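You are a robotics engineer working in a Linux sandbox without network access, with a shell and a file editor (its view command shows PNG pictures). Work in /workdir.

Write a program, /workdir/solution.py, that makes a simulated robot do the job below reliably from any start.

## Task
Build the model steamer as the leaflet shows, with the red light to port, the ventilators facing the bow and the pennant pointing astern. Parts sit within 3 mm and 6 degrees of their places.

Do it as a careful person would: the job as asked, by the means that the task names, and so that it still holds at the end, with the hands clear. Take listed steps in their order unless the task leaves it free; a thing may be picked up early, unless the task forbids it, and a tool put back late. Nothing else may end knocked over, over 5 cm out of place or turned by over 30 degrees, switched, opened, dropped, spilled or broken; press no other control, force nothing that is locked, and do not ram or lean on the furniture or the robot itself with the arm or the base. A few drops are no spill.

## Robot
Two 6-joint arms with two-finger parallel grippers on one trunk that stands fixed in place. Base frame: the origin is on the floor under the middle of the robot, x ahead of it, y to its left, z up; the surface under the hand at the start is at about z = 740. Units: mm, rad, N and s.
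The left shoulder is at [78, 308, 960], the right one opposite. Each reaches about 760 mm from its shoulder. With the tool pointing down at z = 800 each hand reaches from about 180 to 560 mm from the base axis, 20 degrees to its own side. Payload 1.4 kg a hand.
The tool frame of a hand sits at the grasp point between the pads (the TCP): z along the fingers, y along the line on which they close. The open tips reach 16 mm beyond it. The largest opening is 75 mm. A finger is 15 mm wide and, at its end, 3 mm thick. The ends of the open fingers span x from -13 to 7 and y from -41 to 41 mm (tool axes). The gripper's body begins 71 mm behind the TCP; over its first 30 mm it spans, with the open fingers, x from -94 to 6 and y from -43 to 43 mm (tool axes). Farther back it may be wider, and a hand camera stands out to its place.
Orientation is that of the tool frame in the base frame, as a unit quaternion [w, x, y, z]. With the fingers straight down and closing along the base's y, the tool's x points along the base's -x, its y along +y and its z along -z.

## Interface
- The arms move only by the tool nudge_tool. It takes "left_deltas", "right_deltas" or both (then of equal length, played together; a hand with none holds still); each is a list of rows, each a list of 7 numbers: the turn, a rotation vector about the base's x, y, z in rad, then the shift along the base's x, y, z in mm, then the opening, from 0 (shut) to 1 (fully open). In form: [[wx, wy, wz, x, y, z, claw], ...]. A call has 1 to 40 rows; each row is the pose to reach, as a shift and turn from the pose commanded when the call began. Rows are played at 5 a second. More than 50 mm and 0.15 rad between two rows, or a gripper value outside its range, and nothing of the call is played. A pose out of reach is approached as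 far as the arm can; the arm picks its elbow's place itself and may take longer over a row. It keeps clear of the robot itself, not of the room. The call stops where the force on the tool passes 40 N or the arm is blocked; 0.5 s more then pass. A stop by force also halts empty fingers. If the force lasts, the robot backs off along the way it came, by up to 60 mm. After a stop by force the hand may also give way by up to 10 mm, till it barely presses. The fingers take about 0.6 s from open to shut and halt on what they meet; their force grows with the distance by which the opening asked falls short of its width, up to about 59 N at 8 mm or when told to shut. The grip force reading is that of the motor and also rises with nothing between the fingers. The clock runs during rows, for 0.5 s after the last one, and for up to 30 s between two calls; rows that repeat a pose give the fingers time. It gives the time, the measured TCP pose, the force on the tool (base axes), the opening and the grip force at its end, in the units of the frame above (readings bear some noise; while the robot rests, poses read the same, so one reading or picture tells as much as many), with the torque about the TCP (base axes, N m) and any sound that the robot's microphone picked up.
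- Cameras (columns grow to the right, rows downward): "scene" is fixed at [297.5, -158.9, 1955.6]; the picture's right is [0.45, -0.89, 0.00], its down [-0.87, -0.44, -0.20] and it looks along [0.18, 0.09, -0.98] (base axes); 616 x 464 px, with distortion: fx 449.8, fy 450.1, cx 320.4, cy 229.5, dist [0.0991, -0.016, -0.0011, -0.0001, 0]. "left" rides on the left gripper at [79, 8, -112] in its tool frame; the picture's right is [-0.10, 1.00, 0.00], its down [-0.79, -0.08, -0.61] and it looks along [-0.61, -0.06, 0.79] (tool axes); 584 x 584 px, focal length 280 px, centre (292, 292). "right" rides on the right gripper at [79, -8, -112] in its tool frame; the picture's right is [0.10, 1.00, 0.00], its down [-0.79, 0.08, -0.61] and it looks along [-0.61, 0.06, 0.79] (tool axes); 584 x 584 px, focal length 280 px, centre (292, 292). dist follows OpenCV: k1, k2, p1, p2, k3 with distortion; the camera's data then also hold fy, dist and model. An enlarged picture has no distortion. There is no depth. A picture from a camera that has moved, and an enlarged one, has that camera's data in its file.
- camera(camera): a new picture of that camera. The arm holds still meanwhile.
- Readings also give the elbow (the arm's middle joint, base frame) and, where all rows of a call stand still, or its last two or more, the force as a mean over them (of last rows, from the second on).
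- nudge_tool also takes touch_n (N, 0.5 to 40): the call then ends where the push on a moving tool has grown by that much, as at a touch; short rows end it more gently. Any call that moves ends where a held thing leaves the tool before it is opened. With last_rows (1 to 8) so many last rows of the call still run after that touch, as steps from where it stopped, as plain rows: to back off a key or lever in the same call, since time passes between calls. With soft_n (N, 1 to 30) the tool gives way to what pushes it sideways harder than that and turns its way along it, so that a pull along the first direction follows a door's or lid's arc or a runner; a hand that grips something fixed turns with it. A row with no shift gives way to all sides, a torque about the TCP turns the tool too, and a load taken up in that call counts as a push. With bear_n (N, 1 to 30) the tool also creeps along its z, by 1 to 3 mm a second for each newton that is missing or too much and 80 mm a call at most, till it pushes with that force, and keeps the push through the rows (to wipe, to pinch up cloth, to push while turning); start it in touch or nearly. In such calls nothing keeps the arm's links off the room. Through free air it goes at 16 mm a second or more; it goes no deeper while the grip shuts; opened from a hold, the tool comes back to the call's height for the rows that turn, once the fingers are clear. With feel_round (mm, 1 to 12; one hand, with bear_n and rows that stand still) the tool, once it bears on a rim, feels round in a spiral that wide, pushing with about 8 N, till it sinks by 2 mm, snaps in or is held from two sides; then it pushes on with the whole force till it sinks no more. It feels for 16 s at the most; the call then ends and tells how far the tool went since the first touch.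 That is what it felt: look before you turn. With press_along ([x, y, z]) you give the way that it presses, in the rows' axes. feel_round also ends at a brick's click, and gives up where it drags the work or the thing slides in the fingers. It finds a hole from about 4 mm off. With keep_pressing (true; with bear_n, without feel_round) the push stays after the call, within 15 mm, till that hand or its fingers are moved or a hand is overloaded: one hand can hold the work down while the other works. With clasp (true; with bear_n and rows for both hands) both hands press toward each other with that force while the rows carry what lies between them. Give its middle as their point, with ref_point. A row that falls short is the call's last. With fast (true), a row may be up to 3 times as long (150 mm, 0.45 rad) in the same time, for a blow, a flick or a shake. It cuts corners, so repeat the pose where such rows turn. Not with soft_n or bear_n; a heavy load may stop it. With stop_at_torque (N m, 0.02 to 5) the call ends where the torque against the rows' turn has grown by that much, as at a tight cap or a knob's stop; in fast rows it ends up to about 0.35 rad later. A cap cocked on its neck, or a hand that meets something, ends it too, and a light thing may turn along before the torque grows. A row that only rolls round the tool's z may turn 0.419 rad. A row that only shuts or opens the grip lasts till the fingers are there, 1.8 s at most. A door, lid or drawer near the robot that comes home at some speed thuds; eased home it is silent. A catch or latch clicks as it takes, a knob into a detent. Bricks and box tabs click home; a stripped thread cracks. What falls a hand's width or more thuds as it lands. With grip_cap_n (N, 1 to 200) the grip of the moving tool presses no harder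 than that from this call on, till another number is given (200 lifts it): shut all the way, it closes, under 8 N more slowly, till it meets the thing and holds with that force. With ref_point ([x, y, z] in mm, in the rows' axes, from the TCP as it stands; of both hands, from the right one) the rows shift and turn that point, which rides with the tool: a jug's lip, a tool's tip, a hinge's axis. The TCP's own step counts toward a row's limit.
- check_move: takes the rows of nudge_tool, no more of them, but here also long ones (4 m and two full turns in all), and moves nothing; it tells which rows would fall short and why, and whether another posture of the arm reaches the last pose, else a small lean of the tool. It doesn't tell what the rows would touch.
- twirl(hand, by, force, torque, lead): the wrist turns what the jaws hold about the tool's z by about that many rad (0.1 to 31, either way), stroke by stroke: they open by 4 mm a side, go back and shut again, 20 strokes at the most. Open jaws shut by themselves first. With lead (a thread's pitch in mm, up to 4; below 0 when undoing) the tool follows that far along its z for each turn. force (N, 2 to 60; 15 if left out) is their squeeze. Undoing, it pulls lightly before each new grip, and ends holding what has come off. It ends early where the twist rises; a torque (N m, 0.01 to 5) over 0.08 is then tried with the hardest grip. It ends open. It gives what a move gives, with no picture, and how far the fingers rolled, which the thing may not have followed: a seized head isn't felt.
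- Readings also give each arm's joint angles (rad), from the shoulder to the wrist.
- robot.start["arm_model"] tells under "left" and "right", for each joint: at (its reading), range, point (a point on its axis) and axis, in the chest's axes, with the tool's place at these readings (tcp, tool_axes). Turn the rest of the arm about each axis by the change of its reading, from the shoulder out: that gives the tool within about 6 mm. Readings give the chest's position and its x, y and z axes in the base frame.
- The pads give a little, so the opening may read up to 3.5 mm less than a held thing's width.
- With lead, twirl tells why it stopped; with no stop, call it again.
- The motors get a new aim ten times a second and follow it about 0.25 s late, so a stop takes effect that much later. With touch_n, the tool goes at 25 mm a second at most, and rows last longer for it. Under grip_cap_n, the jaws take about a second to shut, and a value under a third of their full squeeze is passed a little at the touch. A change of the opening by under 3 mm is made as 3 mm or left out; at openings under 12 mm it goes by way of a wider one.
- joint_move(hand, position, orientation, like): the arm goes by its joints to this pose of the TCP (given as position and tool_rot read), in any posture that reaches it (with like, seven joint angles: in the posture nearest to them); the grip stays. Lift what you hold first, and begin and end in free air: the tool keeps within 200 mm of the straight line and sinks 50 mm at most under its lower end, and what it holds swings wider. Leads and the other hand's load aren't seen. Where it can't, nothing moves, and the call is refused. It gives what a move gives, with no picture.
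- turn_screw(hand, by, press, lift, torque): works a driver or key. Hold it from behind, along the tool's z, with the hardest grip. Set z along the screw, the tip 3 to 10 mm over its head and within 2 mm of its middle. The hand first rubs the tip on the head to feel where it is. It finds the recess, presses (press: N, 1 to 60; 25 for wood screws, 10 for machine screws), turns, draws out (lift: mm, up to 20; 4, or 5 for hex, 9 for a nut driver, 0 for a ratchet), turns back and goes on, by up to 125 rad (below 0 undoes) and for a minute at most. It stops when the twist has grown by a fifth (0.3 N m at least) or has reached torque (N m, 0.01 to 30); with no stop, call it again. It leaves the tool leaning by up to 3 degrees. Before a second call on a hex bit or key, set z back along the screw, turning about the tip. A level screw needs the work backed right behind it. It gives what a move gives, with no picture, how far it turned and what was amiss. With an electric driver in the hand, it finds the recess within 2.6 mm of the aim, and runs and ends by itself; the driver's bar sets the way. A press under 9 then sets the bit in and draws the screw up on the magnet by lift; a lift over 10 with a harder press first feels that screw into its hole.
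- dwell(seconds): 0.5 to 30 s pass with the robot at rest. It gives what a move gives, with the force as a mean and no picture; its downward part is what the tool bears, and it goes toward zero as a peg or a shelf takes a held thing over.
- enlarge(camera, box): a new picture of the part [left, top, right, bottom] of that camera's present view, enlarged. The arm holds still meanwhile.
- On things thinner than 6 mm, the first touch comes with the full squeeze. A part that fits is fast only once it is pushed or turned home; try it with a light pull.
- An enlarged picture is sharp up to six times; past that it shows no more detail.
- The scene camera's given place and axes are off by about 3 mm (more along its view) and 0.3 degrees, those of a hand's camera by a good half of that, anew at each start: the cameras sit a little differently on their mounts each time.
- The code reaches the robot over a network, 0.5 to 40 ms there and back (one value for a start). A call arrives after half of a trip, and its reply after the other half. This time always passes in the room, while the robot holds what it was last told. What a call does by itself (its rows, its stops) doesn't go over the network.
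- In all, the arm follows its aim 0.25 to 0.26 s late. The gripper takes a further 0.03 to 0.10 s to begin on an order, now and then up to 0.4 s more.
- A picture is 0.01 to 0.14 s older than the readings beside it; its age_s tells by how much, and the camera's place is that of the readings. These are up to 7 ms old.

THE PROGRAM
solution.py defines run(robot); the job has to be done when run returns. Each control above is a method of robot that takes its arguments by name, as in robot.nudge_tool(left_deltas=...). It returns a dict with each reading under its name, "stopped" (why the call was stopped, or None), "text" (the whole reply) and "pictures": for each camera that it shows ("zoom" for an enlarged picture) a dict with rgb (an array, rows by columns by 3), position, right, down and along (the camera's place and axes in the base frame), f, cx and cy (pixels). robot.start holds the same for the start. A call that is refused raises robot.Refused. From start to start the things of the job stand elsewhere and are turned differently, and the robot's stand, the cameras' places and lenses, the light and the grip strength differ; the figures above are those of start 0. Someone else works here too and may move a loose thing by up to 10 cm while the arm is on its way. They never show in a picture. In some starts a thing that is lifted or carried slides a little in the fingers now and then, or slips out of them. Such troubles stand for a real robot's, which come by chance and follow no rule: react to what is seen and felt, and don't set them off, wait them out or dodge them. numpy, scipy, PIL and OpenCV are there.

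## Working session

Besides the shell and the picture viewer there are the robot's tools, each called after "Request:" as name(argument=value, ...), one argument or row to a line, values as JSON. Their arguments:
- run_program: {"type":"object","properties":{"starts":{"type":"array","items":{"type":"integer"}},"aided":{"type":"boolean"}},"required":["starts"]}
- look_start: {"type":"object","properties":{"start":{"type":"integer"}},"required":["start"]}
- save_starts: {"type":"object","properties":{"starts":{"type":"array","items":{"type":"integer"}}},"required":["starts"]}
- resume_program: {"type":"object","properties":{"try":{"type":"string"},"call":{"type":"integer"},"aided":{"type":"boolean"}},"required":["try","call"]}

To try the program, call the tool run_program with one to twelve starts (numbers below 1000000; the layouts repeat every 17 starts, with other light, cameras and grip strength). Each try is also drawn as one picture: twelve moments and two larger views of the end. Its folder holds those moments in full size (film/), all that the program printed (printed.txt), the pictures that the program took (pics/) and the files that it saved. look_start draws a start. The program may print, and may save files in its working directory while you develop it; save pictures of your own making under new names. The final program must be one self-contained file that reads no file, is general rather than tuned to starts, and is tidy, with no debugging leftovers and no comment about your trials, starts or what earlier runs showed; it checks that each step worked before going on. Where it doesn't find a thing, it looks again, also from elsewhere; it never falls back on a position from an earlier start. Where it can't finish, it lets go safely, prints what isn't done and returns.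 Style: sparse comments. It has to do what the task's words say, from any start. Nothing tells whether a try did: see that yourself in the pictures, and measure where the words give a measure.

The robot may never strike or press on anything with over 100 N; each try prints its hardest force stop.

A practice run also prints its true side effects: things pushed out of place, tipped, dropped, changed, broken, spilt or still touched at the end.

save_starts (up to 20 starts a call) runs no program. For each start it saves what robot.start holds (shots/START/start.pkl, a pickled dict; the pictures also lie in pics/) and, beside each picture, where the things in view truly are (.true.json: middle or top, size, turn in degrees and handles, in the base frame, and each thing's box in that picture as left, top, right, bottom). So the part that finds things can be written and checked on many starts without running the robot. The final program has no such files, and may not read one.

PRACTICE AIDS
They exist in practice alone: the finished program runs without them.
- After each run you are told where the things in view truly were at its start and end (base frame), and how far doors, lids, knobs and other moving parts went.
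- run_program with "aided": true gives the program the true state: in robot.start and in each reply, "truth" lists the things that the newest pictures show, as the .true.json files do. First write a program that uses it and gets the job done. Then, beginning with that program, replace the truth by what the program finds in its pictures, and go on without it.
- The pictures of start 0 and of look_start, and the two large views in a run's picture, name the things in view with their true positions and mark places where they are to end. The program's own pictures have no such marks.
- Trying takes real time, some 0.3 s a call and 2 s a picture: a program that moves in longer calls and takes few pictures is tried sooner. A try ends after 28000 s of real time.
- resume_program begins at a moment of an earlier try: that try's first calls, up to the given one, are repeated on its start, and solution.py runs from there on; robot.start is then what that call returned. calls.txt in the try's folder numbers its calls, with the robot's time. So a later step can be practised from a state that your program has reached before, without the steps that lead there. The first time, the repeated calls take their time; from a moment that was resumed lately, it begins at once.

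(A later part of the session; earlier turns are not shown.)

```bash
cd /workdir && cat src/a_math.py src/b_shape.py src/c_kit.py
```

```text
"""Builds the model steamer: finds the parts by fitting their shapes to pictures, then sets them by sight."""
import itertools
import math

import cv2
import numpy as np
from scipy.spatial import ConvexHull
from scipy.spatial.transform import Rotation

# ---------------------------------------------------------------- poses

DEG = math.pi / 180
UP = np.array([0.0, 0.0, 1.0])
norm = np.linalg.norm


def rx(a):
    c, s = math.cos(a), math.sin(a)
    return np.array([[1, 0, 0], [0, c, -s], [0, s, c]])


def ry(a):
    c, s = math.cos(a), math.sin(a)
    return np.array([[c, 0, s], [0, 1, 0], [-s, 0, c]])


def rz(a):
    c, s = math.cos(a), math.sin(a)
    return np.array([[c, -s, 0], [s, c, 0], [0, 0, 1]])


def rotmat(w):
    return cv2.Rodrigues(np.array(w, float))[0]


def rotvec(R):
    return Rotation.from_matrix(R).as_rotvec()


def pose(p=(0, 0, 0), R=None):
    T = np.eye(4)
    T[:3, 3] = p
    if R is not None:
        T[:3, :3] = R
    return T


def inv(T):
    return pose(-T[:3, :3].T @ T[:3, 3], T[:3, :3].T)


def apply(T, P):
    return np.asarray(P, float) @ T[:3, :3].T + T[:3, 3]


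def shifted(T, d):
    return pose(T[:3, 3] + d, T[:3, :3])


def twist(x, pivot):
    """The motion that turns by x[:3] about the pivot and shifts by x[3:]."""
    R = rotmat(x[:3])
    return pose(pivot - R @ pivot + x[3:], R)


def gap(A, B):
    """Turn and shift, in the outer axes, that take pose A to pose B."""
    return np.r_[rotvec(B[:3, :3] @ A[:3, :3].T), B[:3, 3] - A[:3, 3]]


def motion(move, pivot):
    """The inverse of twist."""
    return gap(pose(pivot), move @ pose(pivot))


def unit(v):
    return v / max(norm(v), 1e-9)


def wrap(a):
    return (a + math.pi) % (2 * math.pi) - math.pi


def thinned(points, cell):
    return points[np.unique(np.floor(points / cell), axis=0, return_index=True)[1]]


def yaw_of(T):
    return math.atan2(T[1, 0], T[0, 0])


def tilt_of(T):
    return math.acos(max(-1.0, min(1.0, T[2, 2])))


# ---------------------------------------------------------------- shapes made of convex solids


def box(x0, x1, y0, y1, z0, z1):
    return np.array(list(itertools.product((x0, x1), (y0, y1), (z0, z1))), float)


def block(lx, ly, z0, z1, x=0.0, y=0.0):
    return box(x - lx / 2, x + lx / 2, y - ly / 2, y + ly / 2, z0, z1)


def lathe(profile, x=0.0, y=0.0, n=32):
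    a = np.arange(n) * 2 * math.pi / n
    return np.array([(x + r * math.cos(t), y + r * math.sin(t), z) for r, z in profile for t in a])


def rod(r, z0, z1, x=0.0, y=0.0, n=32):
    return lathe([(r, z0), (r, z1)], x, y, n)


def mirrored(rows):
    return np.array([(x, s * y, z) for x, y, z in rows for s in (1, -1)], float)


# Usual log(red / green), log(blue / green) and log brightness of each colour, and how much they vary.
COLOURS = {
    'white': ((0.03, -0.09, 5.1), (0.07, 0.08, 0.45)), 'grey': ((-0.07, 0.01, 4.55), (0.06, 0.06, 0.35)),
    'dark': ((0.02, -0.1, 3.7), (0.11, 0.15, 0.55)), 'blue': ((-0.45, 0.37, 4.2), (0.2, 0.13, 0.55)),
    'brass': ((0.13, -0.92, 3.9), (0.16, 0.27, 0.7)), 'brown': ((0.38, -0.33, 4.24), (0.08, 0.08, 0.3)),
    'green': ((-0.65, -0.68, 4.1), (0.35, 0.18, 0.5)), 'orange': ((0.55, -0.5, 4.6), (0.11, 0.14, 0.3)),
    'red': ((1.05, -0.36, 3.9), (0.33, 0.2, 0.5)), 'teak': ((0.42, -0.54, 3.8), (0.12, 0.14, 0.4)),
    'yellow': ((0.24, -0.66, 4.6), (0.08, 0.14, 0.45)), 'wood': ((0.15, -0.31, 4.95), (0.06, 0.08, 0.3)),
    'shade': ((0.2, -0.39, 4.55), (0.06, 0.07, 0.3)), 'glare': ((0.06, -0.19, 5.42), (0.05, 0.06, 0.13)),
    'mat': ((-0.26, -0.17, 4.0), (0.07, 0.06, 0.4)),
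}


class Shape:
    """Convex solids (points, colour), with samples along their edges and on their faces."""

    def __init__(self, solids, step=1.0):
        self.solids = [np.asarray(points, float) for points, _ in solids]
        self.points = np.vstack(self.solids)
        self.low, self.high = self.points.min(0), self.points.max(0)
        self.centre = (self.low + self.high) / 2
        self.radius = norm(self.points - self.centre, axis=1).max()
        hulls = [ConvexHull(points) for points in self.solids]
        self.planes = [np.unique(h.equations.round(5), axis=0) for h in hulls]
        self.boxes = np.array([(points.min(0), points.max(0)) for points in self.solids])
        rng = np.random.default_rng(0)
        edges, faces, first = [], [], 0
        for k, (hull, (points, colour)) in enumerate(zip(hulls, solids)):
            normals = hull.equations[:, :3]
            for i, corners in enumerate(hull.simplices):
                for c, j in enumerate(hull.neighbors[i]):
                    if j > i and normals[i] @ normals[j] < 0.99999:
                        a, b = np.delete(corners, c)
                        length = norm(points[a] - points[b])
                        n = max(1, round(length / step))
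                        edges += [(first + a, first + b, (m + 0.5) / n, length / n, *normals[i], *normals[j])
                                  for m in range(n) if length > 0.3]
                tri = points[corners]
                area = norm(np.cross(tri[1] - tri[0], tri[2] - tri[0])) / 2
                n = int(area / (2 * step) ** 2 + rng.random())
                faces += [(*p, *normals[i], k) for p in rng.dirichlet((1, 1, 1), n) @ tri]
            first += len(points)
        edges, faces = rng.permutation(np.array(edges)), rng.permutation(np.array(faces))
        self.ends, self.share, self.length = edges[:, :2].astype(int), edges[:, 2:3], edges[:, 3]
        self.n1, self.n2 = edges[:, 4:7], edges[:, 7:10]
        a, b = self.points[self.ends[:, 0]], self.points[self.ends[:, 1]]
        self.edge, self.along = a + (b - a) * self.share, (b - a) / norm(b - a, axis=1)[:, None]
        self.crease = (self.n1 * self.n2).sum(1) < math.cos(33 * DEG)
        faces = faces[self.distance(faces[:, :3] + 0.06 * faces[:, 3:6]) > 0.03]
        self.skin, self.skin_normal = faces[:, :3], faces[:, 3:6]
        self.skin_colour = np.array([list(COLOURS).index(solids[int(k)][1]) for k in faces[:, 6]])
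        self.patch = (2 * step) ** 2

    def distance(self, P, reach=10.0):
        """About how far points lie outside the shape, up to reach."""
        out = np.full(len(P), float(reach))
        for planes, (low, high) in zip(self.planes, self.boxes):
            near = np.flatnonzero(((P > low - reach) & (P < high + reach)).all(1))
            if len(near):
                Q = P[near]
                boxed = norm(np.maximum(np.maximum(low - Q, Q - high), 0), axis=1)
                d = (Q @ planes[:, :3].T + planes[:, 3]).max(1)
                out[near] = np.minimum(out[near], np.where(d > 0, np.maximum(d, boxed), d))
        return out

    def hides(self, eye, P, margin=0.0):
        """Which points the shape hides from the eye."""
        hidden = np.zeros(len(P), bool)
        rays = P - eye
        reach = norm(rays, axis=1)
        rays = rays / reach[:, None]
        middles = self.boxes.mean(1) - eye
        radii = norm(self.boxes[:, 1] - self.boxes[:, 0], axis=1) / 2 + margin
        ahead = rays @ middles.T
        close = ((middles ** 2).sum(1) - ahead ** 2 < radii ** 2) & (ahead - radii < reach[:, None])
        for k in np.flatnonzero(close.any(0)):
            i, planes = np.flatnonzero(close[:, k] & ~hidden), self.planes[k]
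            slope = rays[i] @ planes[:, :3].T
            slope[np.abs(slope) < 1e-9] = 1e-9
            t = (margin - planes[:, :3] @ eye - planes[:, 3]) / slope
            enter = np.where(slope < 0, t, 0).max(1)
            leave = np.where(slope > 0, t, np.inf).min(1)
            hidden[i] = enter < np.minimum(leave - 0.05, reach[i] - 0.4)
        return hidden


# ---------------------------------------------------------------- the kit
# Ship axes: x to the bow, y to port, z up from the mat. A part's origin is the middle of its foot.

MAT_TOP, MAT_THICK, MAIN_DECK = 750.0, 10.0, 84.6
MAT = (-378.9, 378.9, -264.0, 63.6)
TABLE = (-594.0, 594.0, -289.0, 494.0)
SHEER = [(-220, 0.01), (-218, 10.7), (-212, 20.7), (-200, 31.5), (-185, 39.6), (-160, 47.2), (-130, 50.1), (60, 50.1),
         (100, 48.0), (130, 42.6), (160, 33.1), (185, 21.8), (205, 10.2), (220.2, 0.01)]
RACK_HOLES = {'foremast': (230, -240, 0), 'mainmast': (280, -240, 0), 'flagstaff': (330, -240, 0)}
BIG = ('boat deck', 'saloon', *RACK_HOLES)


def peg(x, y, z, r, h, bevel=1.2):
    return lathe([(r, z), (r, z + h - bevel), (r - bevel, z + h)], x, y, 20), 'wood'


def hole(r, z, x=0.0, y=0.0):
    return rod(r, z - 0.1, z + 0.1, x, y, 24), 'dark'


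def slipway():
    """What stands fast: the hull on its stand, the mat and the rack."""
    z = MAIN_DECK
    return [(mirrored([(x, y, h) for x, y in SHEER for h in (z, z - 6.4)]), 'wood'),
            hole(2.95, z, -208), hole(4.9, z, -148), hole(4.9, z, 145),
            (block(27, 38, z, z + 6.6, -118), 'brown'), (block(27, 38, z, z + 6.6, 108), 'brown'),
            peg(-35, 0, z, 2.6, 39.5), peg(25, 0, z, 2.6, 39.5), peg(178, 0, z, 2.8, 10.3),
            peg(-178, 12, z, 2.3, 8.3), peg(-178, -12, z, 2.3, 8.3),
            (block(317, 87.6, 0, 11.3), 'dark'), (box(*MAT, -1, 0), 'mat'), (box(210, 350, -255, -225, 0, 20), 'wood')]


def trim():
    """The bits that stand fast and have neither the table's colour nor the mat's."""
    rim = [(mirrored([(x, y + 1, MAIN_DECK - h) for x, y in SHEER for h in (6, 7)]), 'dark')]
    return rim + slipway()[:-2] + slipway()[-1:]


def belly():
    rows = [(x * k, y * k * k, z) for x, y in SHEER for k, z in ((0.995, 76), (0.98, 52))]
    return [(mirrored(rows + [(-170, 10, 22), (185, 2, 22), (-120, 30, 24), (100, 30, 24)]), 'dark')]


def easel():
    return [(np.array([(x, y, z) for x in (105, 560) for y, z in ((100, -10), (285, 270), (330, -10))], float), 'white')]


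def saloon():
    windows = [(block(9.7, 0.4, 12.2, 20.8, 20 * k, y), 'dark') for k in range(-3, 4) for y in (28, -28)]
    return [(block(150, 56, 0, 28), 'white'), hole(3.05, 28, 30), hole(3.05, 28, -30), *windows]


def boat_deck():
    pegs = ((-61, 38, 2.1, 7), (-33, 38, 2.1, 7), (22, 38, 3.1, 10), (72, 41, 2.6, 8), (63, 12, 2.6, 10))
    return [(block(170, 98, 0, 4.7), 'brown'), (box(-66, 36, -13, 13, 4.7, 19.7), 'white'), peg(14, 0, 19.7, 5, 16, 1.5),
            *[(block(11.7, 15.8, 19.6, 19.9, x), 'dark') for x in (-52, -34, -16)],
            *[peg(x, s * y, 4.7, r, h) for x, y, r, h in pegs for s in (1, -1)]]


def wheelhouse():
    return [(block(29.8, 43.8, 0, 28), 'teak'), (block(29.8, 43.8, 28, 30), 'white'), peg(0, 0, 30, 2.9, 8),
            *[(block(0.4, 10, 14.7, 24, x, y), 'dark') for x in (14.9, -14.9) for y in (-13, 0, 13)],
            *[(block(18.2, 0.4, 14.7, 24, 0, y), 'dark') for y in (21.9, -21.9)]]


def cabin():
    ports = [(rod(2.8, y - 0.2, y + 0.2, 0, 11.6, 20)[:, [0, 2, 1]], 'dark') for y in (21.9, -21.9)]
    return [(block(27.9, 43.8, 0, 20.1), 'white'), (block(27.9, 43.8, 20.1, 22), 'grey'), *ports]


def hatch():
    return [(block(34, 45.9, 0, 15.7), 'grey'), *[(block(2.1, 45, 15.6, 16, x), 'dark') for x in (8, -8)]]


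def funnel():
    bands = (0, 35.7, 41, 50.7, 56, 67.9)
    return [(rod(12.9, a, b), c) for a, b, c in zip(bands, bands[1:], ('dark', 'white', 'red', 'white', 'dark'))]


def binnacle():
    return [(lathe([(7.45, 0), (7.45, 12.8), (7.0, 15.6), (6.0, 17.9), (4.1, 19.8), (0.5, 20)]), 'brass')]


def capstan():
    return [(lathe([(9, 0), (9, 3.3), (6, 9)]), 'blue'), (rod(6.5, 3, 14), 'blue'), (rod(11, 14, 18.9), 'blue')]


def side_light(colour):
    return [(rod(6.45, 0, 3), 'brass'), (lathe([(6.45, 3), (6.45, 14.9), (3.05, 19)]), colour)]


def barrel():
    return [(rod(9, 0, 16), 'white'), (rod(3.6, -0.1, 16.1), 'dark')]


def ventilator():
    ahead = pose((0, 0, 35), ry(math.pi / 2))
    cowl = lathe([(3, -7.1), (7.4, -2.2), (8.95, 8)])
    return [(rod(6.3, 0, 31.2), 'yellow'), (apply(ahead, cowl), 'yellow'), (apply(ahead, rod(8.85, 7.9, 8.2)), 'red')]


def lifeboat():
    def ring(z, beam, length):
        lines = ((0, 10.1), (10, 9.45), (19, 7.8), (26, 5.4), (30.5, 3), (33, 0.3))
        return [(s * x * length / 33, y * beam, z) for x, y in lines for s in (1, -1)]
    ridge = [(s * x, 0.4, z) for x, z in ((10, 22.6), (30.5, 21)) for s in (1, -1)]
    return [(block(41.7, 12.8, 0, 9.9), 'teak'), (mirrored(ring(18.8, 1, 33) + ridge), 'orange'),
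            (mirrored(ring(18.8, 1, 33) + ring(12.7, 0.92, 31.3) + ring(7.8, 0.57, 26.5)), 'white')]


def foremast():
    return [(lathe([(3.4, 0), (4.9, 1.5), (5.1, 105)]), 'yellow'), (rod(7.05, 105, 108), 'yellow'),
            (lathe([(3.6, 108), (3.6, 151.5), (2.1, 153)]), 'yellow')]


def mainmast():
    return [(lathe([(3.3, 0), (4.8, 1.5), (4.8, 99.7)]), 'teak'), (lathe([(4.8, 99.7), (2.9, 145)]), 'dark')]


def flagstaff():
    return [(lathe([(2.1, 0), (3.1, 1), (3.1, 80)]), 'white'),
            (mirrored([(3.1, 0.7, 58.4), (3.1, 0.7, 78), (36, 0.7, 68)]), 'red')]


class Kind:
    """A sort of part: its shape, the turns that leave it the same, its ways of lying and where to pinch it."""

    def __init__(self, solids, order, step, pinch_at, pinch_turns=(0,), leans=(0,), pegs_apart=0.0, widest=68.0):
        self.shape, self.round, self.pegs_apart, self.widest = Shape(solids, step), order > 2, pegs_apart, widest
        self.same = np.array([pose(R=rz(2 * math.pi * k / order)) for k in range(order)])
        self.pinch_at, self.pinch_turns, self.leans = np.array(pinch_at, float), pinch_turns, leans
        volumes = [ConvexHull(points).volume for points in self.shape.solids]
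        self.mass_centre = np.average(self.shape.boxes.mean(1), 0, volumes)
        self.rests = self.find_rests()
        surface = np.vstack([self.shape.points, self.shape.edge, self.shape.skin])
        self.rim = thinned(surface, self.shape.radius / 3.5)

    def apart(self, T, others):
        """About how far the part's ends would move from one pose to each of the others."""
        centre = self.shape.centre
        shift = norm(others[:, :3, :3] @ centre + others[:, :3, 3] - apply(T, centre), axis=1)
        turn = norm(others[:, :3, 2] - T[:3, 2], axis=1)
        if not self.round:
            turn += norm(others[:, None, :3, 0] - self.same[:, :3, 0] @ T[:3, :3].T, axis=2).min(1)
        return shift + turn * self.shape.radius

    def find_rests(self):
        """The poses in which it lies still on a level top, upright first."""
        points, rests, downs = self.shape.points - self.mass_centre, [np.eye(4)], [-UP]
        facets = ConvexHull(points).equations
        for *down, depth in facets[np.argsort(-facets[:, 3])]:
            R = Rotation.align_vectors([-UP], [down])[0].as_matrix()
            rocked = [rz(k * math.pi / 4) @ (0.16, 0, -1) @ R for k in range(8)]
            steady = min((points @ unit(d)).max() for d in rocked) > -depth - 0.03
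            if steady and (self.same[:, :3, :3] @ down @ np.transpose(downs)).max() < 0.9:
                downs.append(down)
                rests.append(pose((*-(R @ self.mass_centre)[:2], -(self.shape.points @ R[2]).min()), R))
        return rests


def make_kinds():
    def axis(*heights):
        return [(0, 0, z) for z in heights]
    square, around = (0, 90), range(0, 360, 15)
    return {
        'saloon': Kind(saloon(), 2, 1.5, [(x, 0, 16) for x in (-25, 0, 25)], (0,), (0, 7, -7, 14, -14, 20, -20), 60),
        'boat deck': Kind(boat_deck(), 1, 1.2, [(14, 0, 28), (14, 0, 31), (-50, 0, 14), (-15, 0, 14), (22, 0, 14)], around, (0,), 60, 28),
        'funnel': Kind(funnel(), 24, 0.8, axis(25, 36, 48, 58)),
        'wheelhouse': Kind(wheelhouse(), 2, 0.7, axis(15, 21), square, (0,), 24),
        'lifeboat': Kind(lifeboat(), 2, 0.7, axis(13, 16), square, (0, 10, -10, 20, -20, 30, -30, 40, -40), 28),
        'ventilator': Kind(ventilator(), 1, 0.5, axis(14, 20, 34), around),
        'binnacle': Kind(binnacle(), 24, 0.4, axis(8, 11)),
        'green light': Kind(side_light('green'), 24, 0.4, axis(8, 11)),
        'red light': Kind(side_light('red'), 24, 0.4, axis(8, 11)),
        'capstan': Kind(capstan(), 24, 0.5, axis(12, 16)),
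        'stern cabin': Kind(cabin(), 2, 0.7, axis(11, 15), square, (0,), 24),
        'hatch cover': Kind(hatch(), 2, 0.7, axis(9, 12), square, (0, 7, -7, 14, -14), 40),
        'flagstaff': Kind(flagstaff(), 1, 0.5, axis(36, 46, 72), around, widest=7),
        'mainmast': Kind(mainmast(), 24, 0.7, axis(42, 55, 70, 90)),
        'foremast': Kind(foremast(), 24, 0.7, axis(42, 55, 70, 90, 130)),
        'lamp': Kind(barrel(), 24, 0.4, axis(8, 11)),
    }


# The leaflet's order: the part, what carries it, its place there, its turn, and how far it slides home.
LEAFLET = [
    ('saloon', None, (-5, 0, MAIN_DECK), 0, 39.5),
    ('boat deck', None, (-5, 0, MAIN_DECK + 28), 0, 11.5),
    ('funnel', 'boat deck', (14, 0, 19.7), 0, 16),
    ('wheelhouse', 'boat deck', (63, 0, 4.7), 0, 10),
    ('lifeboat', 'boat deck', (-47, 38, 4.7), 0, 7),
    ('lifeboat', 'boat deck', (-47, -38, 4.7), 0, 7),
    ('ventilator', 'boat deck', (22, 38, 4.7), 0, 10),
    ('ventilator', 'boat deck', (22, -38, 4.7), 0, 10),
    ('binnacle', 'wheelhouse', (0, 0, 30), 0, 8),
    ('red light', 'boat deck', (72, 41, 4.7), 0, 8),
    ('green light', 'boat deck', (72, -41, 4.7), 0, 8),
    ('capstan', None, (178, 0, MAIN_DECK), 0, 10.3),
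    ('stern cabin', None, (-178, 0, MAIN_DECK), 0, 8.3),
    ('hatch cover', None, (-118, 0, MAIN_DECK), 0, 6.6),
    ('hatch cover', None, (108, 0, MAIN_DECK), 0, 6.6),
    ('flagstaff', None, (-208, 0, MAIN_DECK - 16), 180, 16),
    ('mainmast', None, (-148, 0, MAIN_DECK - 20), 0, 20),
    ('foremast', None, (145, 0, MAIN_DECK - 20), 0, 20),
    ('lamp', 'foremast', (0, 0, 108), 0, 45),
]
```

```bash
cd /workdir && cat src/d_see.py src/e_arm.py
```

```text
# ---------------------------------------------------------------- fitting shapes to pictures


def camera_pose(data):
    u, _, v = np.linalg.svd(np.array([data['right'], data['down'], data['along']], float).T)
    return pose(data['position'], u @ v)


class Picture:
    """One picture; T is where its camera is believed to be."""

    def __init__(self, data):
        self.T = camera_pose(data)
        self.f, self.c = float(data['f']), np.array([data['cx'], data['cy']], float) - 0.5
        rgb = np.ascontiguousarray(data['rgb'][..., :3])
        if np.any(data.get('dist', 0)):
            K = np.array([[self.f, 0, self.c[0]], [0, data.get('fy', self.f), self.c[1]], [0, 0, 1]])
            plain = K.copy()
            plain[1, 1] = self.f
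            rgb = cv2.undistort(rgb, K, np.array(data['dist'], float), None, plain)
        self.rgb = cv2.GaussianBlur(rgb.astype(np.float32), (0, 0), 0.7)
        self.size = np.array(rgb.shape[1::-1])
        self.maps, self.hand = {}, []

    def fingers(self):
        """The hand that rides with the camera, as bodies."""
        return [(shape, self.T @ T, margin) for shape, T, margin in self.hand]

    def project(self, P):
        Q = (np.asarray(P, float) - self.T[:3, 3]) @ self.T[:3, :3]
        depth = np.maximum(Q[..., 2:], 1e-3)
        return Q[..., :2] / depth * self.f + self.c, depth[..., 0]

    def inside(self, uv, border=3):
        return ((uv >= border) & (uv <= self.size - 1 - border)).all(-1)

    def rays(self, uv):
        uv = np.asarray(uv, float)
        return np.concatenate([(uv - self.c) / self.f, np.ones(uv.shape[:-1] + (1,))], -1) @ self.T[:3, :3].T

    def on_level(self, uv, z):
        d = self.rays(uv)
        return self.T[:3, 3] + d * (z - self.T[2, 3]) / np.minimum(d[..., 2:], -1e-6)

    def sample(self, uv, image=None):
        uv = np.asarray(uv, np.float32)
        flat = uv.reshape(len(uv), -1, 2)
        image = self.rgb if image is None else image
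        out = cv2.remap(image, flat[..., 0], flat[..., 1], cv2.INTER_LINEAR, borderMode=cv2.BORDER_REPLICATE)
        return out.reshape(uv.shape[:-1] + image.shape[2:])


def unhidden(eye, P, bodies):
    """Bodies are (shape, pose, margin)."""
    seen = np.ones(len(P), bool)
    for shape, T, margin in bodies:
        i = np.flatnonzero(seen)
        if len(i):
            back = inv(T)
            seen[i] = ~shape.hides(apply(back, eye), apply(back, P[i]), margin)
    return seen


def outline(pic, shape, T, blockers=(), spacing=3.0, most=500):
    """The shape's edge samples that show in a picture: index, point, pixel, normal in the picture, depth."""
    eye = pic.T[:3, 3]
    sight = apply(inv(T), eye) - shape.edge
    reach = norm(sight, axis=1)
    a, b = (sight * shape.n1).sum(1) / reach, (sight * shape.n2).sum(1) / reach
    i = np.flatnonzero(((a > 0) != (b > 0)) | (shape.crease & (np.minimum(a, b) > 0.1)))
    P = apply(T, shape.edge[i])
    uv, depth = pic.project(P)
    run = pic.project(P + 0.1 * shape.along[i] @ T[:3, :3].T)[0] - uv
    scale = norm(run, axis=1) + 1e-9
    keep = pic.inside(uv) & (depth > 30)
    wanted = scale * 10 * shape.length[i] / spacing
    wanted *= min(1.0, most / max(np.minimum(wanted, 1)[keep].sum(), 1))
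    keep = np.flatnonzero(keep & (i / len(shape.edge) < wanted))
    keep = keep[unhidden(eye, P[keep], [(shape, T, 0.0), *pic.fingers(), *blockers])]
    normal = run[keep][:, ::-1] * (1, -1) / scale[keep, None]
    return i[keep], P[keep], uv[keep], normal, depth[keep]


def find_edges(pic, uv, normal, reach):
    """How far along each normal the likeliest edge lies, and how clear it is (0 to 1)."""
    r = int(math.ceil(reach)) + 2
    steps = np.arange(-r, r + 1.0)
    side = normal[:, ::-1] * (1, -1)
    grid = (uv[:, None, None] + steps[:, None, None] * normal[:, None, None]
            + np.array([-1.5, 0, 1.5])[:, None] * side[:, None, None])
    line = pic.sample(grid).mean(2)
    level = (line[:, 2:] + line[:, :-2]).mean(2) / 2
    slope = norm(line[:, 2:] - line[:, :-2], axis=2) / np.sqrt(level + 30)
    left, mid, right = slope[:, :-2], slope[:, 1:-1], slope[:, 2:]
    clear = np.clip((mid - 0.35) / 1.3, 0, 1) * ((mid >= left) & (mid > right))
    k = (clear * mid ** 0.3 * np.exp(-0.5 * (steps[2:-2] / (0.6 * reach)) ** 2)).argmax(1)
    n = np.arange(len(uv))
    left, mid, right = left[n, k], mid[n, k], right[n, k]
    return steps[2:-2][k] + 0.5 * (left - right) / np.minimum(left - 2 * mid + right, -1e-6), clear[n, k]


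def edge_gradient(pic, uv, normal, depth):
    """Pixels along the normal for each mm that a point moves."""
    g = np.c_[normal * pic.f, -(normal * (uv - pic.c)).sum(1)] / depth[:, None]
    return g @ pic.T[:3, :3].T


class Fit:
    def __init__(self, move, info, support, count):
        self.move, self.info, self.support, self.count = move, info, support, count


def align(pics, bodies, pivot, prior, blockers=(), reaches=(8, 5, 3, 2, 2), start=None, most=400):
    """The common motion about a pivot that lays the bodies' (shape, pose) edges on those of the pictures."""
    x = np.zeros(6) if start is None else np.array(start, float)
    info, support, count = np.zeros((6, 6)), 0.0, 0
    for reach in reaches:
        move = twist(x, pivot)
        moved = [(shape, move @ T, 0.0) for shape, T in bodies]
        rows = []
        for pic in pics:
            for k, (shape, T, _) in enumerate(moved):
                _, P, uv, normal, depth = outline(pic, shape, T, [*moved[:k], *moved[k + 1:], *blockers], most=most)
                if len(P):
                    off, clear = find_edges(pic, uv, normal, reach)
                    g = edge_gradient(pic, uv, normal, depth)
                    noise = np.hypot(0.15 + 0.12 * reach, 0.05 * pic.f / depth)
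                    rows.append(np.c_[np.cross(P - pivot - x[3:], g), g, off, clear, noise])
        if not rows:
            return Fit(move, info, 0.0, 0)
        rows = np.vstack(rows)
        J, off, clear, noise = rows[:, :6], rows[:, 6], rows[:, 7], rows[:, 8]
        step = np.zeros(6)
        for width in (4.0, 3.0, 2.0, 1.5, 1.5):
            w = 0.25 * clear / noise ** 2 / (1 + ((off - J @ step) / (width * noise)) ** 2) ** 2
            info = J.T @ (J * w[:, None])
            step = np.linalg.solve(info + prior, J.T @ (w * off) - prior @ x)
        x = np.r_[rotvec(rotmat(step[:3]) @ rotmat(x[:3])), x[3:] + step[3:]]
        support = float((clear * np.exp(-0.5 * ((off - J @ step) / (1.5 * noise)) ** 2)).mean())
        count = len(off)
    return Fit(twist(x, pivot), info, support, count)


def spread(turn, shift, R=np.eye(3)):
    """The weight of a belief with these deviations (degrees, mm) along the axes R."""
    W = np.zeros((6, 6))
    W[:3, :3] = R @ np.diag(1 / (np.broadcast_to(turn, 3) * DEG) ** 2) @ R.T
    W[3:, 3:] = R @ np.diag(1 / np.broadcast_to(shift, 3).astype(float) ** 2) @ R.T
    return W


def edge_maps(pic, slack):
    """For eight directions of the normal: how much of such an edge lies within slack pixels."""
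    if slack not in pic.maps:
        gx, gy = (cv2.Sobel(pic.rgb, cv2.CV_32F, *d, scale=0.25) for d in ((1, 0), (0, 1)))
        xx, yy, xy = (gx * gx).sum(2), (gy * gy).sum(2), (gx * gy).sum(2)
        clear = np.clip((np.sqrt((xx + yy) / (pic.rgb.mean(2) + 30)) - 0.5) / 1.8, 0, 1)
        angle = np.arctan2(2 * xy, xx - yy)
        disc = cv2.getStructuringElement(cv2.MORPH_ELLIPSE, (slack | 1, slack | 1))
        maps = []
        for k in range(8):
            m = clear * np.clip((np.cos(angle - k * math.pi / 4) - 0.55) / 0.35, 0, 1)
            m = cv2.GaussianBlur(cv2.dilate(m, disc), (0, 0), 0.4 * slack)
            maps.append(m - 0.6 * cv2.blur(m, (10 * slack + 1,) * 2))
        pic.maps[slack] = np.array(maps)
    return pic.maps[slack]


def direction_bins(normal):
    return np.round(np.arctan2(normal[:, 1], normal[:, 0]) / (math.pi / 8)).astype(int) % 8


def best_turns(pic, bodies, pivot, blockers, span, keep=4):
    """Turns of the bodies about a pivot, within span degrees, that match the picture best."""
    found = [outline(pic, s, T, [*[(*b, 0.0) for b in bodies if b[1] is not T], *blockers], 6.0, 200) for s, T in bodies]
    P, bins = np.vstack([f[1] for f in found]), direction_bins(np.vstack([f[3] for f in found]))
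    if len(P) < 20:
        return [np.zeros(3)]
    steps = np.linspace(-span, span, 15) * DEG
    turns = np.array(list(itertools.product(steps, repeat=3)))
    maps = edge_maps(pic, 5)
    scores = []
    for some in np.array_split(turns, 15):
        uv = pic.project((P - pivot) @ Rotation.from_rotvec(some).as_matrix().transpose(0, 2, 1) + pivot)[0]
        u, v = np.clip(uv + 0.5, 0, pic.size - 1).astype(int).transpose(2, 0, 1)
        scores.append((maps[bins, v, u] * pic.inside(uv)).sum(1))
    best = []
    for i in np.argsort(-np.concatenate(scores))[:300]:
        if len(best) < keep and all(norm(turns[i] - t) > 2.5 * DEG for t in best):
            best.append(turns[i])
    return best


# ---------------------------------------------------------------- the arms

LOWEST = np.array([-140, -80, 27, -86, -86, -116]) * DEG
HIGHEST = np.array([140, 112, 170, 86, 86, 116]) * DEG
FRICTION = np.array([0.28, 0.8, 0.72, 0.55, 0.55, 0.38]) * DEG
STIFFNESS = np.array([80, 80, 80, 10, 10, 10]) * 1000.0
WRIST_TO_TCP = np.array([44.0, 0.0, 166.35])
FOREARM, CRANK = math.hypot(60, 245), math.atan2(60, 245)
OPEN = 75.0


def chain(q):
    """The tool's pose, and a point and the axis of each joint, seen from the arm's foot."""
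    A = rz(q[0])
    shoulder = 20 * A[:, 0]
    elbow = shoulder + A @ ry(q[1]) @ (0, 0, 264)
    wrist = elbow + A @ ry(q[1] + q[2]) @ (-60, 0, 245)
    link = A @ ry(q[1] + q[2] + q[3])
    knuckle = wrist + 74 * link[:, 2]
    R = link @ rx(q[4]) @ rz(q[5])
    return (pose(knuckle + R @ WRIST_TO_TCP, R), np.array([np.zeros(3), shoulder, elbow, wrist, knuckle, knuckle]),
            np.array([UP, A[:, 1], A[:, 1], A[:, 1], link[:, 0], R[:, 2]]))


def unchain(T):
    """Joint angles for an array of tool poses; nan where the arm is too short."""
    R = T[..., :3, :3]
    w = T[..., :3, 3] - R @ WRIST_TO_TCP
    swing = np.arctan2(w[..., 1], w[..., 0])
    c, s = np.cos(swing)[..., None], np.sin(swing)[..., None]
    out, across = c * R[..., 0, :] + s * R[..., 1, :], c * R[..., 1, :] - s * R[..., 0, :]
    pitch = np.arctan2(out[..., 2], R[..., 2, 2]) % (2 * math.pi)
    x, z = np.hypot(w[..., 0], w[..., 1]) - 20 - 74 * np.sin(pitch), w[..., 2] - 74 * np.cos(pitch)
    with np.errstate(invalid='ignore'):
        bend = np.arccos((x * x + z * z - 264 ** 2 - FOREARM ** 2) / (2 * 264 * FOREARM))
    lift = np.arctan2(x, z) - np.arctan2(FOREARM * np.sin(bend), 264 + FOREARM * np.cos(bend))
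    return np.stack([swing, lift, bend + CRANK, pitch - lift - bend - CRANK,
                     -np.arcsin(np.clip(across[..., 2], -1, 1)), np.arctan2(across[..., 0], across[..., 1])], -1)


def leeway(q):
    """Degrees to the nearest joint limit."""
    return np.nan_to_num(np.minimum(q - LOWEST, HIGHEST - q).min(-1) / DEG, nan=-99.0)


def weight_torques(q):
    upper, fore, hand = np.sin(q[..., 1]), np.sin(q[..., 1] + q[..., 2] - CRANK), np.sin(q[..., 1:4].sum(-1))
    return np.stack([8.2 * upper + 4.7 * fore + 1.5 * hand, 4.7 * fore + 1.5 * hand, 1.5 * hand], -1)


def tool(p, yaw=0.0, tilt=0.0):
    return pose(p, rz(yaw) @ ry(math.pi - tilt))


class Arm:
    """One arm. It learns from its pictures how far the real hand is from where the motors say."""

    FOOT, JOINTS, SAG, MOUNT, PLAY, SLACK = (slice(a, b) for a, b in ((0, 6), (6, 12), (12, 15), (15, 21), (21, 27), (27, 30)))
    DOUBT = np.r_[[0.6 * DEG] * 3, 10, 10, 8, np.array([1, 1, 1.2, 3.5, 3, 3.5]) * DEG, np.array([0.03, 0.07, 0.25]) * DEG,
                  [0.2 * DEG] * 3, [1.7] * 3, np.array([0.2, 0.06, 0.06, 0.1, 0.13, 0.1]) * DEG, [0.35] * 3]

    def __init__(self, robot, hand, gripper):
        self.robot, self.hand, self.gripper, self.side = robot, hand, gripper, 1.0 if hand == 'left' else -1.0
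        self.foot = pose((60, 300 * self.side, 960))
        self.error, self.cov = np.zeros(30), np.diag(self.DOUBT ** 2)
        self.error[self.SAG] = np.array([0.05, 0.1, 0.65]) * DEG
        self.q = None
        self.read(robot.start)
        first = robot.start['pictures'][hand]
        self.mount = inv(self.foot @ chain(self.q)[0]) @ camera_pose(first)
        self.f, self.size = first['f'], len(first['rgb'])
        self.aim, self.claw, self.zeal = self.q.copy(), 1.0, np.ones(6)
        self.held, self.grip, self.in_step = None, None, False

    def read(self, reply):
        j, s = reply[self.hand + '_joint angles'], -self.side
        q = np.array([s * j[0], j[1], j[3], j[4], s * (j[5] - math.pi / 2), s * j[6]])
        w, *xyz = reply[self.hand + '_tool_rot']
        told = pose(reply[self.hand + '_position'], Rotation.from_quat([*xyz, w]).as_matrix())
        self.width = float(reply[self.hand + '_grip_width'])
        T, points, axes = chain(q)
        J, W = np.c_[axes, np.cross(axes, T[:3, 3] - points)].T, spread(0.05, 0.08)
        q = q + np.linalg.solve(J.T @ W @ J + np.eye(6) / (0.04 * DEG) ** 2, J.T @ W @ gap(self.foot @ T, told))
        if self.q is not None:
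            moved = np.abs(q - self.q)
            keep = np.ones(30)
            keep[self.PLAY] = np.exp(-moved / (1.0 * DEG) - moved.max() / (30 * DEG))
            keep[self.SLACK] = math.exp(-moved.max() / (10 * DEG))
            self.error *= keep
            self.cov = self.cov * np.outer(keep, keep) + np.diag(self.DOUBT ** 2 * (1 - keep ** 2))
        self.q = q

    def bent(self, q):
        out = self.error[self.JOINTS] + self.error[self.PLAY] + 0 * q
        out[..., 1:4] += weight_torques(q) * self.error[self.SAG]
        return out

    def base(self):
        e = self.error
        return pose(self.foot[:3, 3] + e[3:6] + e[self.SLACK], rotmat(e[:3]))

    def pose(self, q=None):
        q = self.q if q is None else q
        return self.base() @ chain(q + self.bent(q))[0]

    def eye(self):
        e = self.error[self.MOUNT]
        return twist(e, self.mount[:3, 3]) @ self.mount

    def solve(self, T):
        q = unchain(inv(self.base()) @ T)
        return q - self.bent(q - self.error[self.JOINTS])

    def jacobian(self, point, q=None):
        q = self.q if q is None else q
        base = self.base()
        _, points, axes = chain(q + self.bent(q))
        axes = axes @ base[:3, :3].T
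        return np.c_[axes, np.cross(axes, point - apply(base, points))].T

    def sensitivity(self, point, with_arm=True):
        """How each unknown error turns the camera about a point and shifts it there."""
        T, J = self.pose(), self.jacobian(point)
        R, lens = T[:3, :3], apply(T, self.mount[:3, 3])
        H = np.zeros((6, 30))
        H[:3, 15:18], H[3:, 15:18], H[3:, 18:21] = R, np.cross(R.T, point - lens).T, R
        if with_arm:
            H[:3, :3], H[3:, :3] = np.eye(3), np.cross(np.eye(3), point - self.foot[:3, 3]).T
            H[3:, 3:6] = H[3:, self.SLACK] = np.eye(3)
            H[:, self.JOINTS] = H[:, self.PLAY] = J
            H[:, self.SAG] = J[:, 1:4] * weight_torques(self.q)
        return H

    def learn(self, camera, pivot, info, with_arm=True):
        """Takes in where the camera was found, from evidence of that weight about the pivot."""
        H = self.sensitivity(pivot, with_arm)
        S, gain = H @ self.cov @ H.T, self.cov @ H.T
        before = self.pose()
        for _ in range(3):
            now = (self.pose() if with_arm else before) @ self.eye()
            self.error += gain @ np.linalg.solve(S, motion(camera @ inv(now), pivot))
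        self.cov -= gain @ np.linalg.solve(info @ S + np.eye(6), info) @ gain.T
        self.cov = (self.cov + self.cov.T) / 2

    def camera(self):
        return self.pose() @ self.eye()

    def doubt(self, pivot, with_arm=True):
        H = self.sensitivity(pivot, with_arm)
        return H @ self.cov @ H.T

    def play(self, path, opening=None, **options):
        """Commands a row of joint angles after another; tells whether all of them were played."""
        if opening is not None:
            self.claw = min(1.0, max(0.0, opening / OPEN))
        for first in range(0, len(path), 40):
            some, origin = path[first:first + 40], chain(self.aim)[0]
            rows = [[*gap(origin, chain(q)[0]).tolist(), self.claw] for q in some]
            reply = self.robot.nudge_tool(**{self.hand + '_deltas': rows}, **options)
            self.read(reply)
            self.aim = np.array(some[-1])
            if reply['stopped']:
                self.aim, self.in_step = self.q.copy(), False
                return False
        return True

    def jump(self, q):
        """Goes to joint angles by an absolute order, which also tells what the arm is aiming at."""
        T = self.foot @ chain(q)[0]
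        x, y, z, w = Rotation.from_matrix(T[:3, :3]).as_quat().tolist()
        s = -self.side
        like = [float(a) for a in (s * q[0], q[1], 0, q[2], q[3], s * q[4] + math.pi / 2, s * q[5])]
        self.read(self.robot.joint_move(hand=self.hand, position=T[:3, 3].tolist(), orientation=[w, x, y, z], like=like))
        self.aim, self.in_step = np.array(q), True

    def rows(self, via, step):
        """Splits a path in joint space into rows of about step mm."""
        path, last = [], via[0]
        for q in via[1:]:
            move = gap(chain(last)[0], chain(q)[0])
            n = int(max(norm(move[3:]) / step, norm(move[:3]) / (0.003 * step), np.abs(q - last).max() / (0.003 * step))) + 1
            path += [last + (q - last) * (i + 1) / n for i in range(n)]
            last = q
        return path

    def follow(self, via, step=35.0, opening=None):
        """Moves through joint angles, leaning into each joint's friction on the way."""
        path = np.array([self.q, *self.rows([self.q, *via], step)])
        lean = FRICTION * np.clip(np.diff(path, axis=0) / (0.04 * DEG), -1, 1)
        ahead = list(path[1:] + lean)
        rows = self.rows([self.aim, self.q + lean[0], *ahead, ahead[-1], path[-1]], 47.0)
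        return self.play(rows, opening)

    def glide(self, T, step=8.0):
        """Moves the tool along a straight line."""
        start = self.pose()
        move = gap(start, T)
        n = int(norm(move[3:]) / 10) + 1
        via = self.solve(np.array([twist(move * (i + 1) / n, start[:3, 3]) @ start for i in range(n)]))
        if np.isnan(via).any():
            return False
        return self.follow(list(np.clip(via, LOWEST, HIGHEST)), step)

    def tap(self, wanted):
        """Moves sticking joints a little by a short pulse, and learns how hard each needs to be tapped."""
        before = self.q.copy()
        pulse = np.sign(wanted) * (1.25 * FRICTION + np.abs(wanted) * (4.0, 2.0, 2.6, 2.3, 2.5, 2.5)) * self.zeal
        rest = before + wanted
        done = self.play(self.rows([self.aim, before, before + np.clip(pulse, -3 * DEG, 3 * DEG), rest, rest], 47.0))
        for j in np.flatnonzero(wanted):
            share = (self.q[j] - before[j]) / wanted[j]
            self.zeal[j] = np.clip(self.zeal[j] * (1 + 0.18 * np.clip(1 - share, -1, 1)), 0.7, 2.0)
        return done

    def trim(self, offset, T, weight, tries=8):
        """Brings the frame at offset from the tool to the pose T, until the weighted error is below one."""
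        for _ in range(tries):
            now = self.pose() @ offset
            miss, J = weight @ gap(now, T), weight @ self.jacobian(now[:3, 3])
            if norm(miss) < 1:
                return True
            options = []
            for count in (1, 2, 3, 4, 6):
                for joints in map(list, itertools.combinations(range(6), count)):
                    A = J[:, joints]
                    dq = np.linalg.solve(A.T @ A + np.diag(0.02 * (A * A).sum(0) + 10), A.T @ miss)
                    scatter = norm(A, axis=0) * np.hypot(0.13 * FRICTION[joints] + 0.04 * DEG, 0.25 * dq)
                    blocked = (self.q[joints] + dq < LOWEST[joints]) | (self.q[joints] + dq > HIGHEST[joints])
                    options.append((norm(miss - A @ dq) ** 2 + norm(scatter) ** 2 + 1e3 * blocked.any(), joints, dq))
            _, joints, dq = min(options, key=lambda option: option[0])
            wanted = np.zeros(6)
            wanted[joints] = dq
            if not (self.follow([self.q + wanted], 8.0) if np.abs(dq).max() > 0.8 * DEG else self.tap(wanted)):
                return False
        return norm(weight @ gap(self.pose() @ offset, T)) < 1

    def picture(self, data):
        return self.mount_picture(Picture(data))

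    def mount_picture(self, pic):
        pic.T, pic.hand = self.camera(), self.gripper.bodies(inv(self.eye()), self.width, 1.2)
        return pic

    def shoot(self):
        return self.picture(self.robot.camera(camera=self.hand)['pictures'][self.hand])

    def enlarge(self, centre, half):
        half = min(max(half, self.size / 12), self.size / 2)
        centre = np.clip(centre, half, self.size - half)
        box = [int(round(v)) for v in (*(centre - half), *(centre + half))]
        return self.picture(self.robot.enlarge(camera=self.hand, box=box)['pictures']['zoom'])

    def zoom(self, point, radius):
        x, y, depth = apply(inv(self.camera()), point)
        return self.enlarge(self.size / 2 + self.f * np.array([x, y]) / depth, self.f * radius / depth)
```

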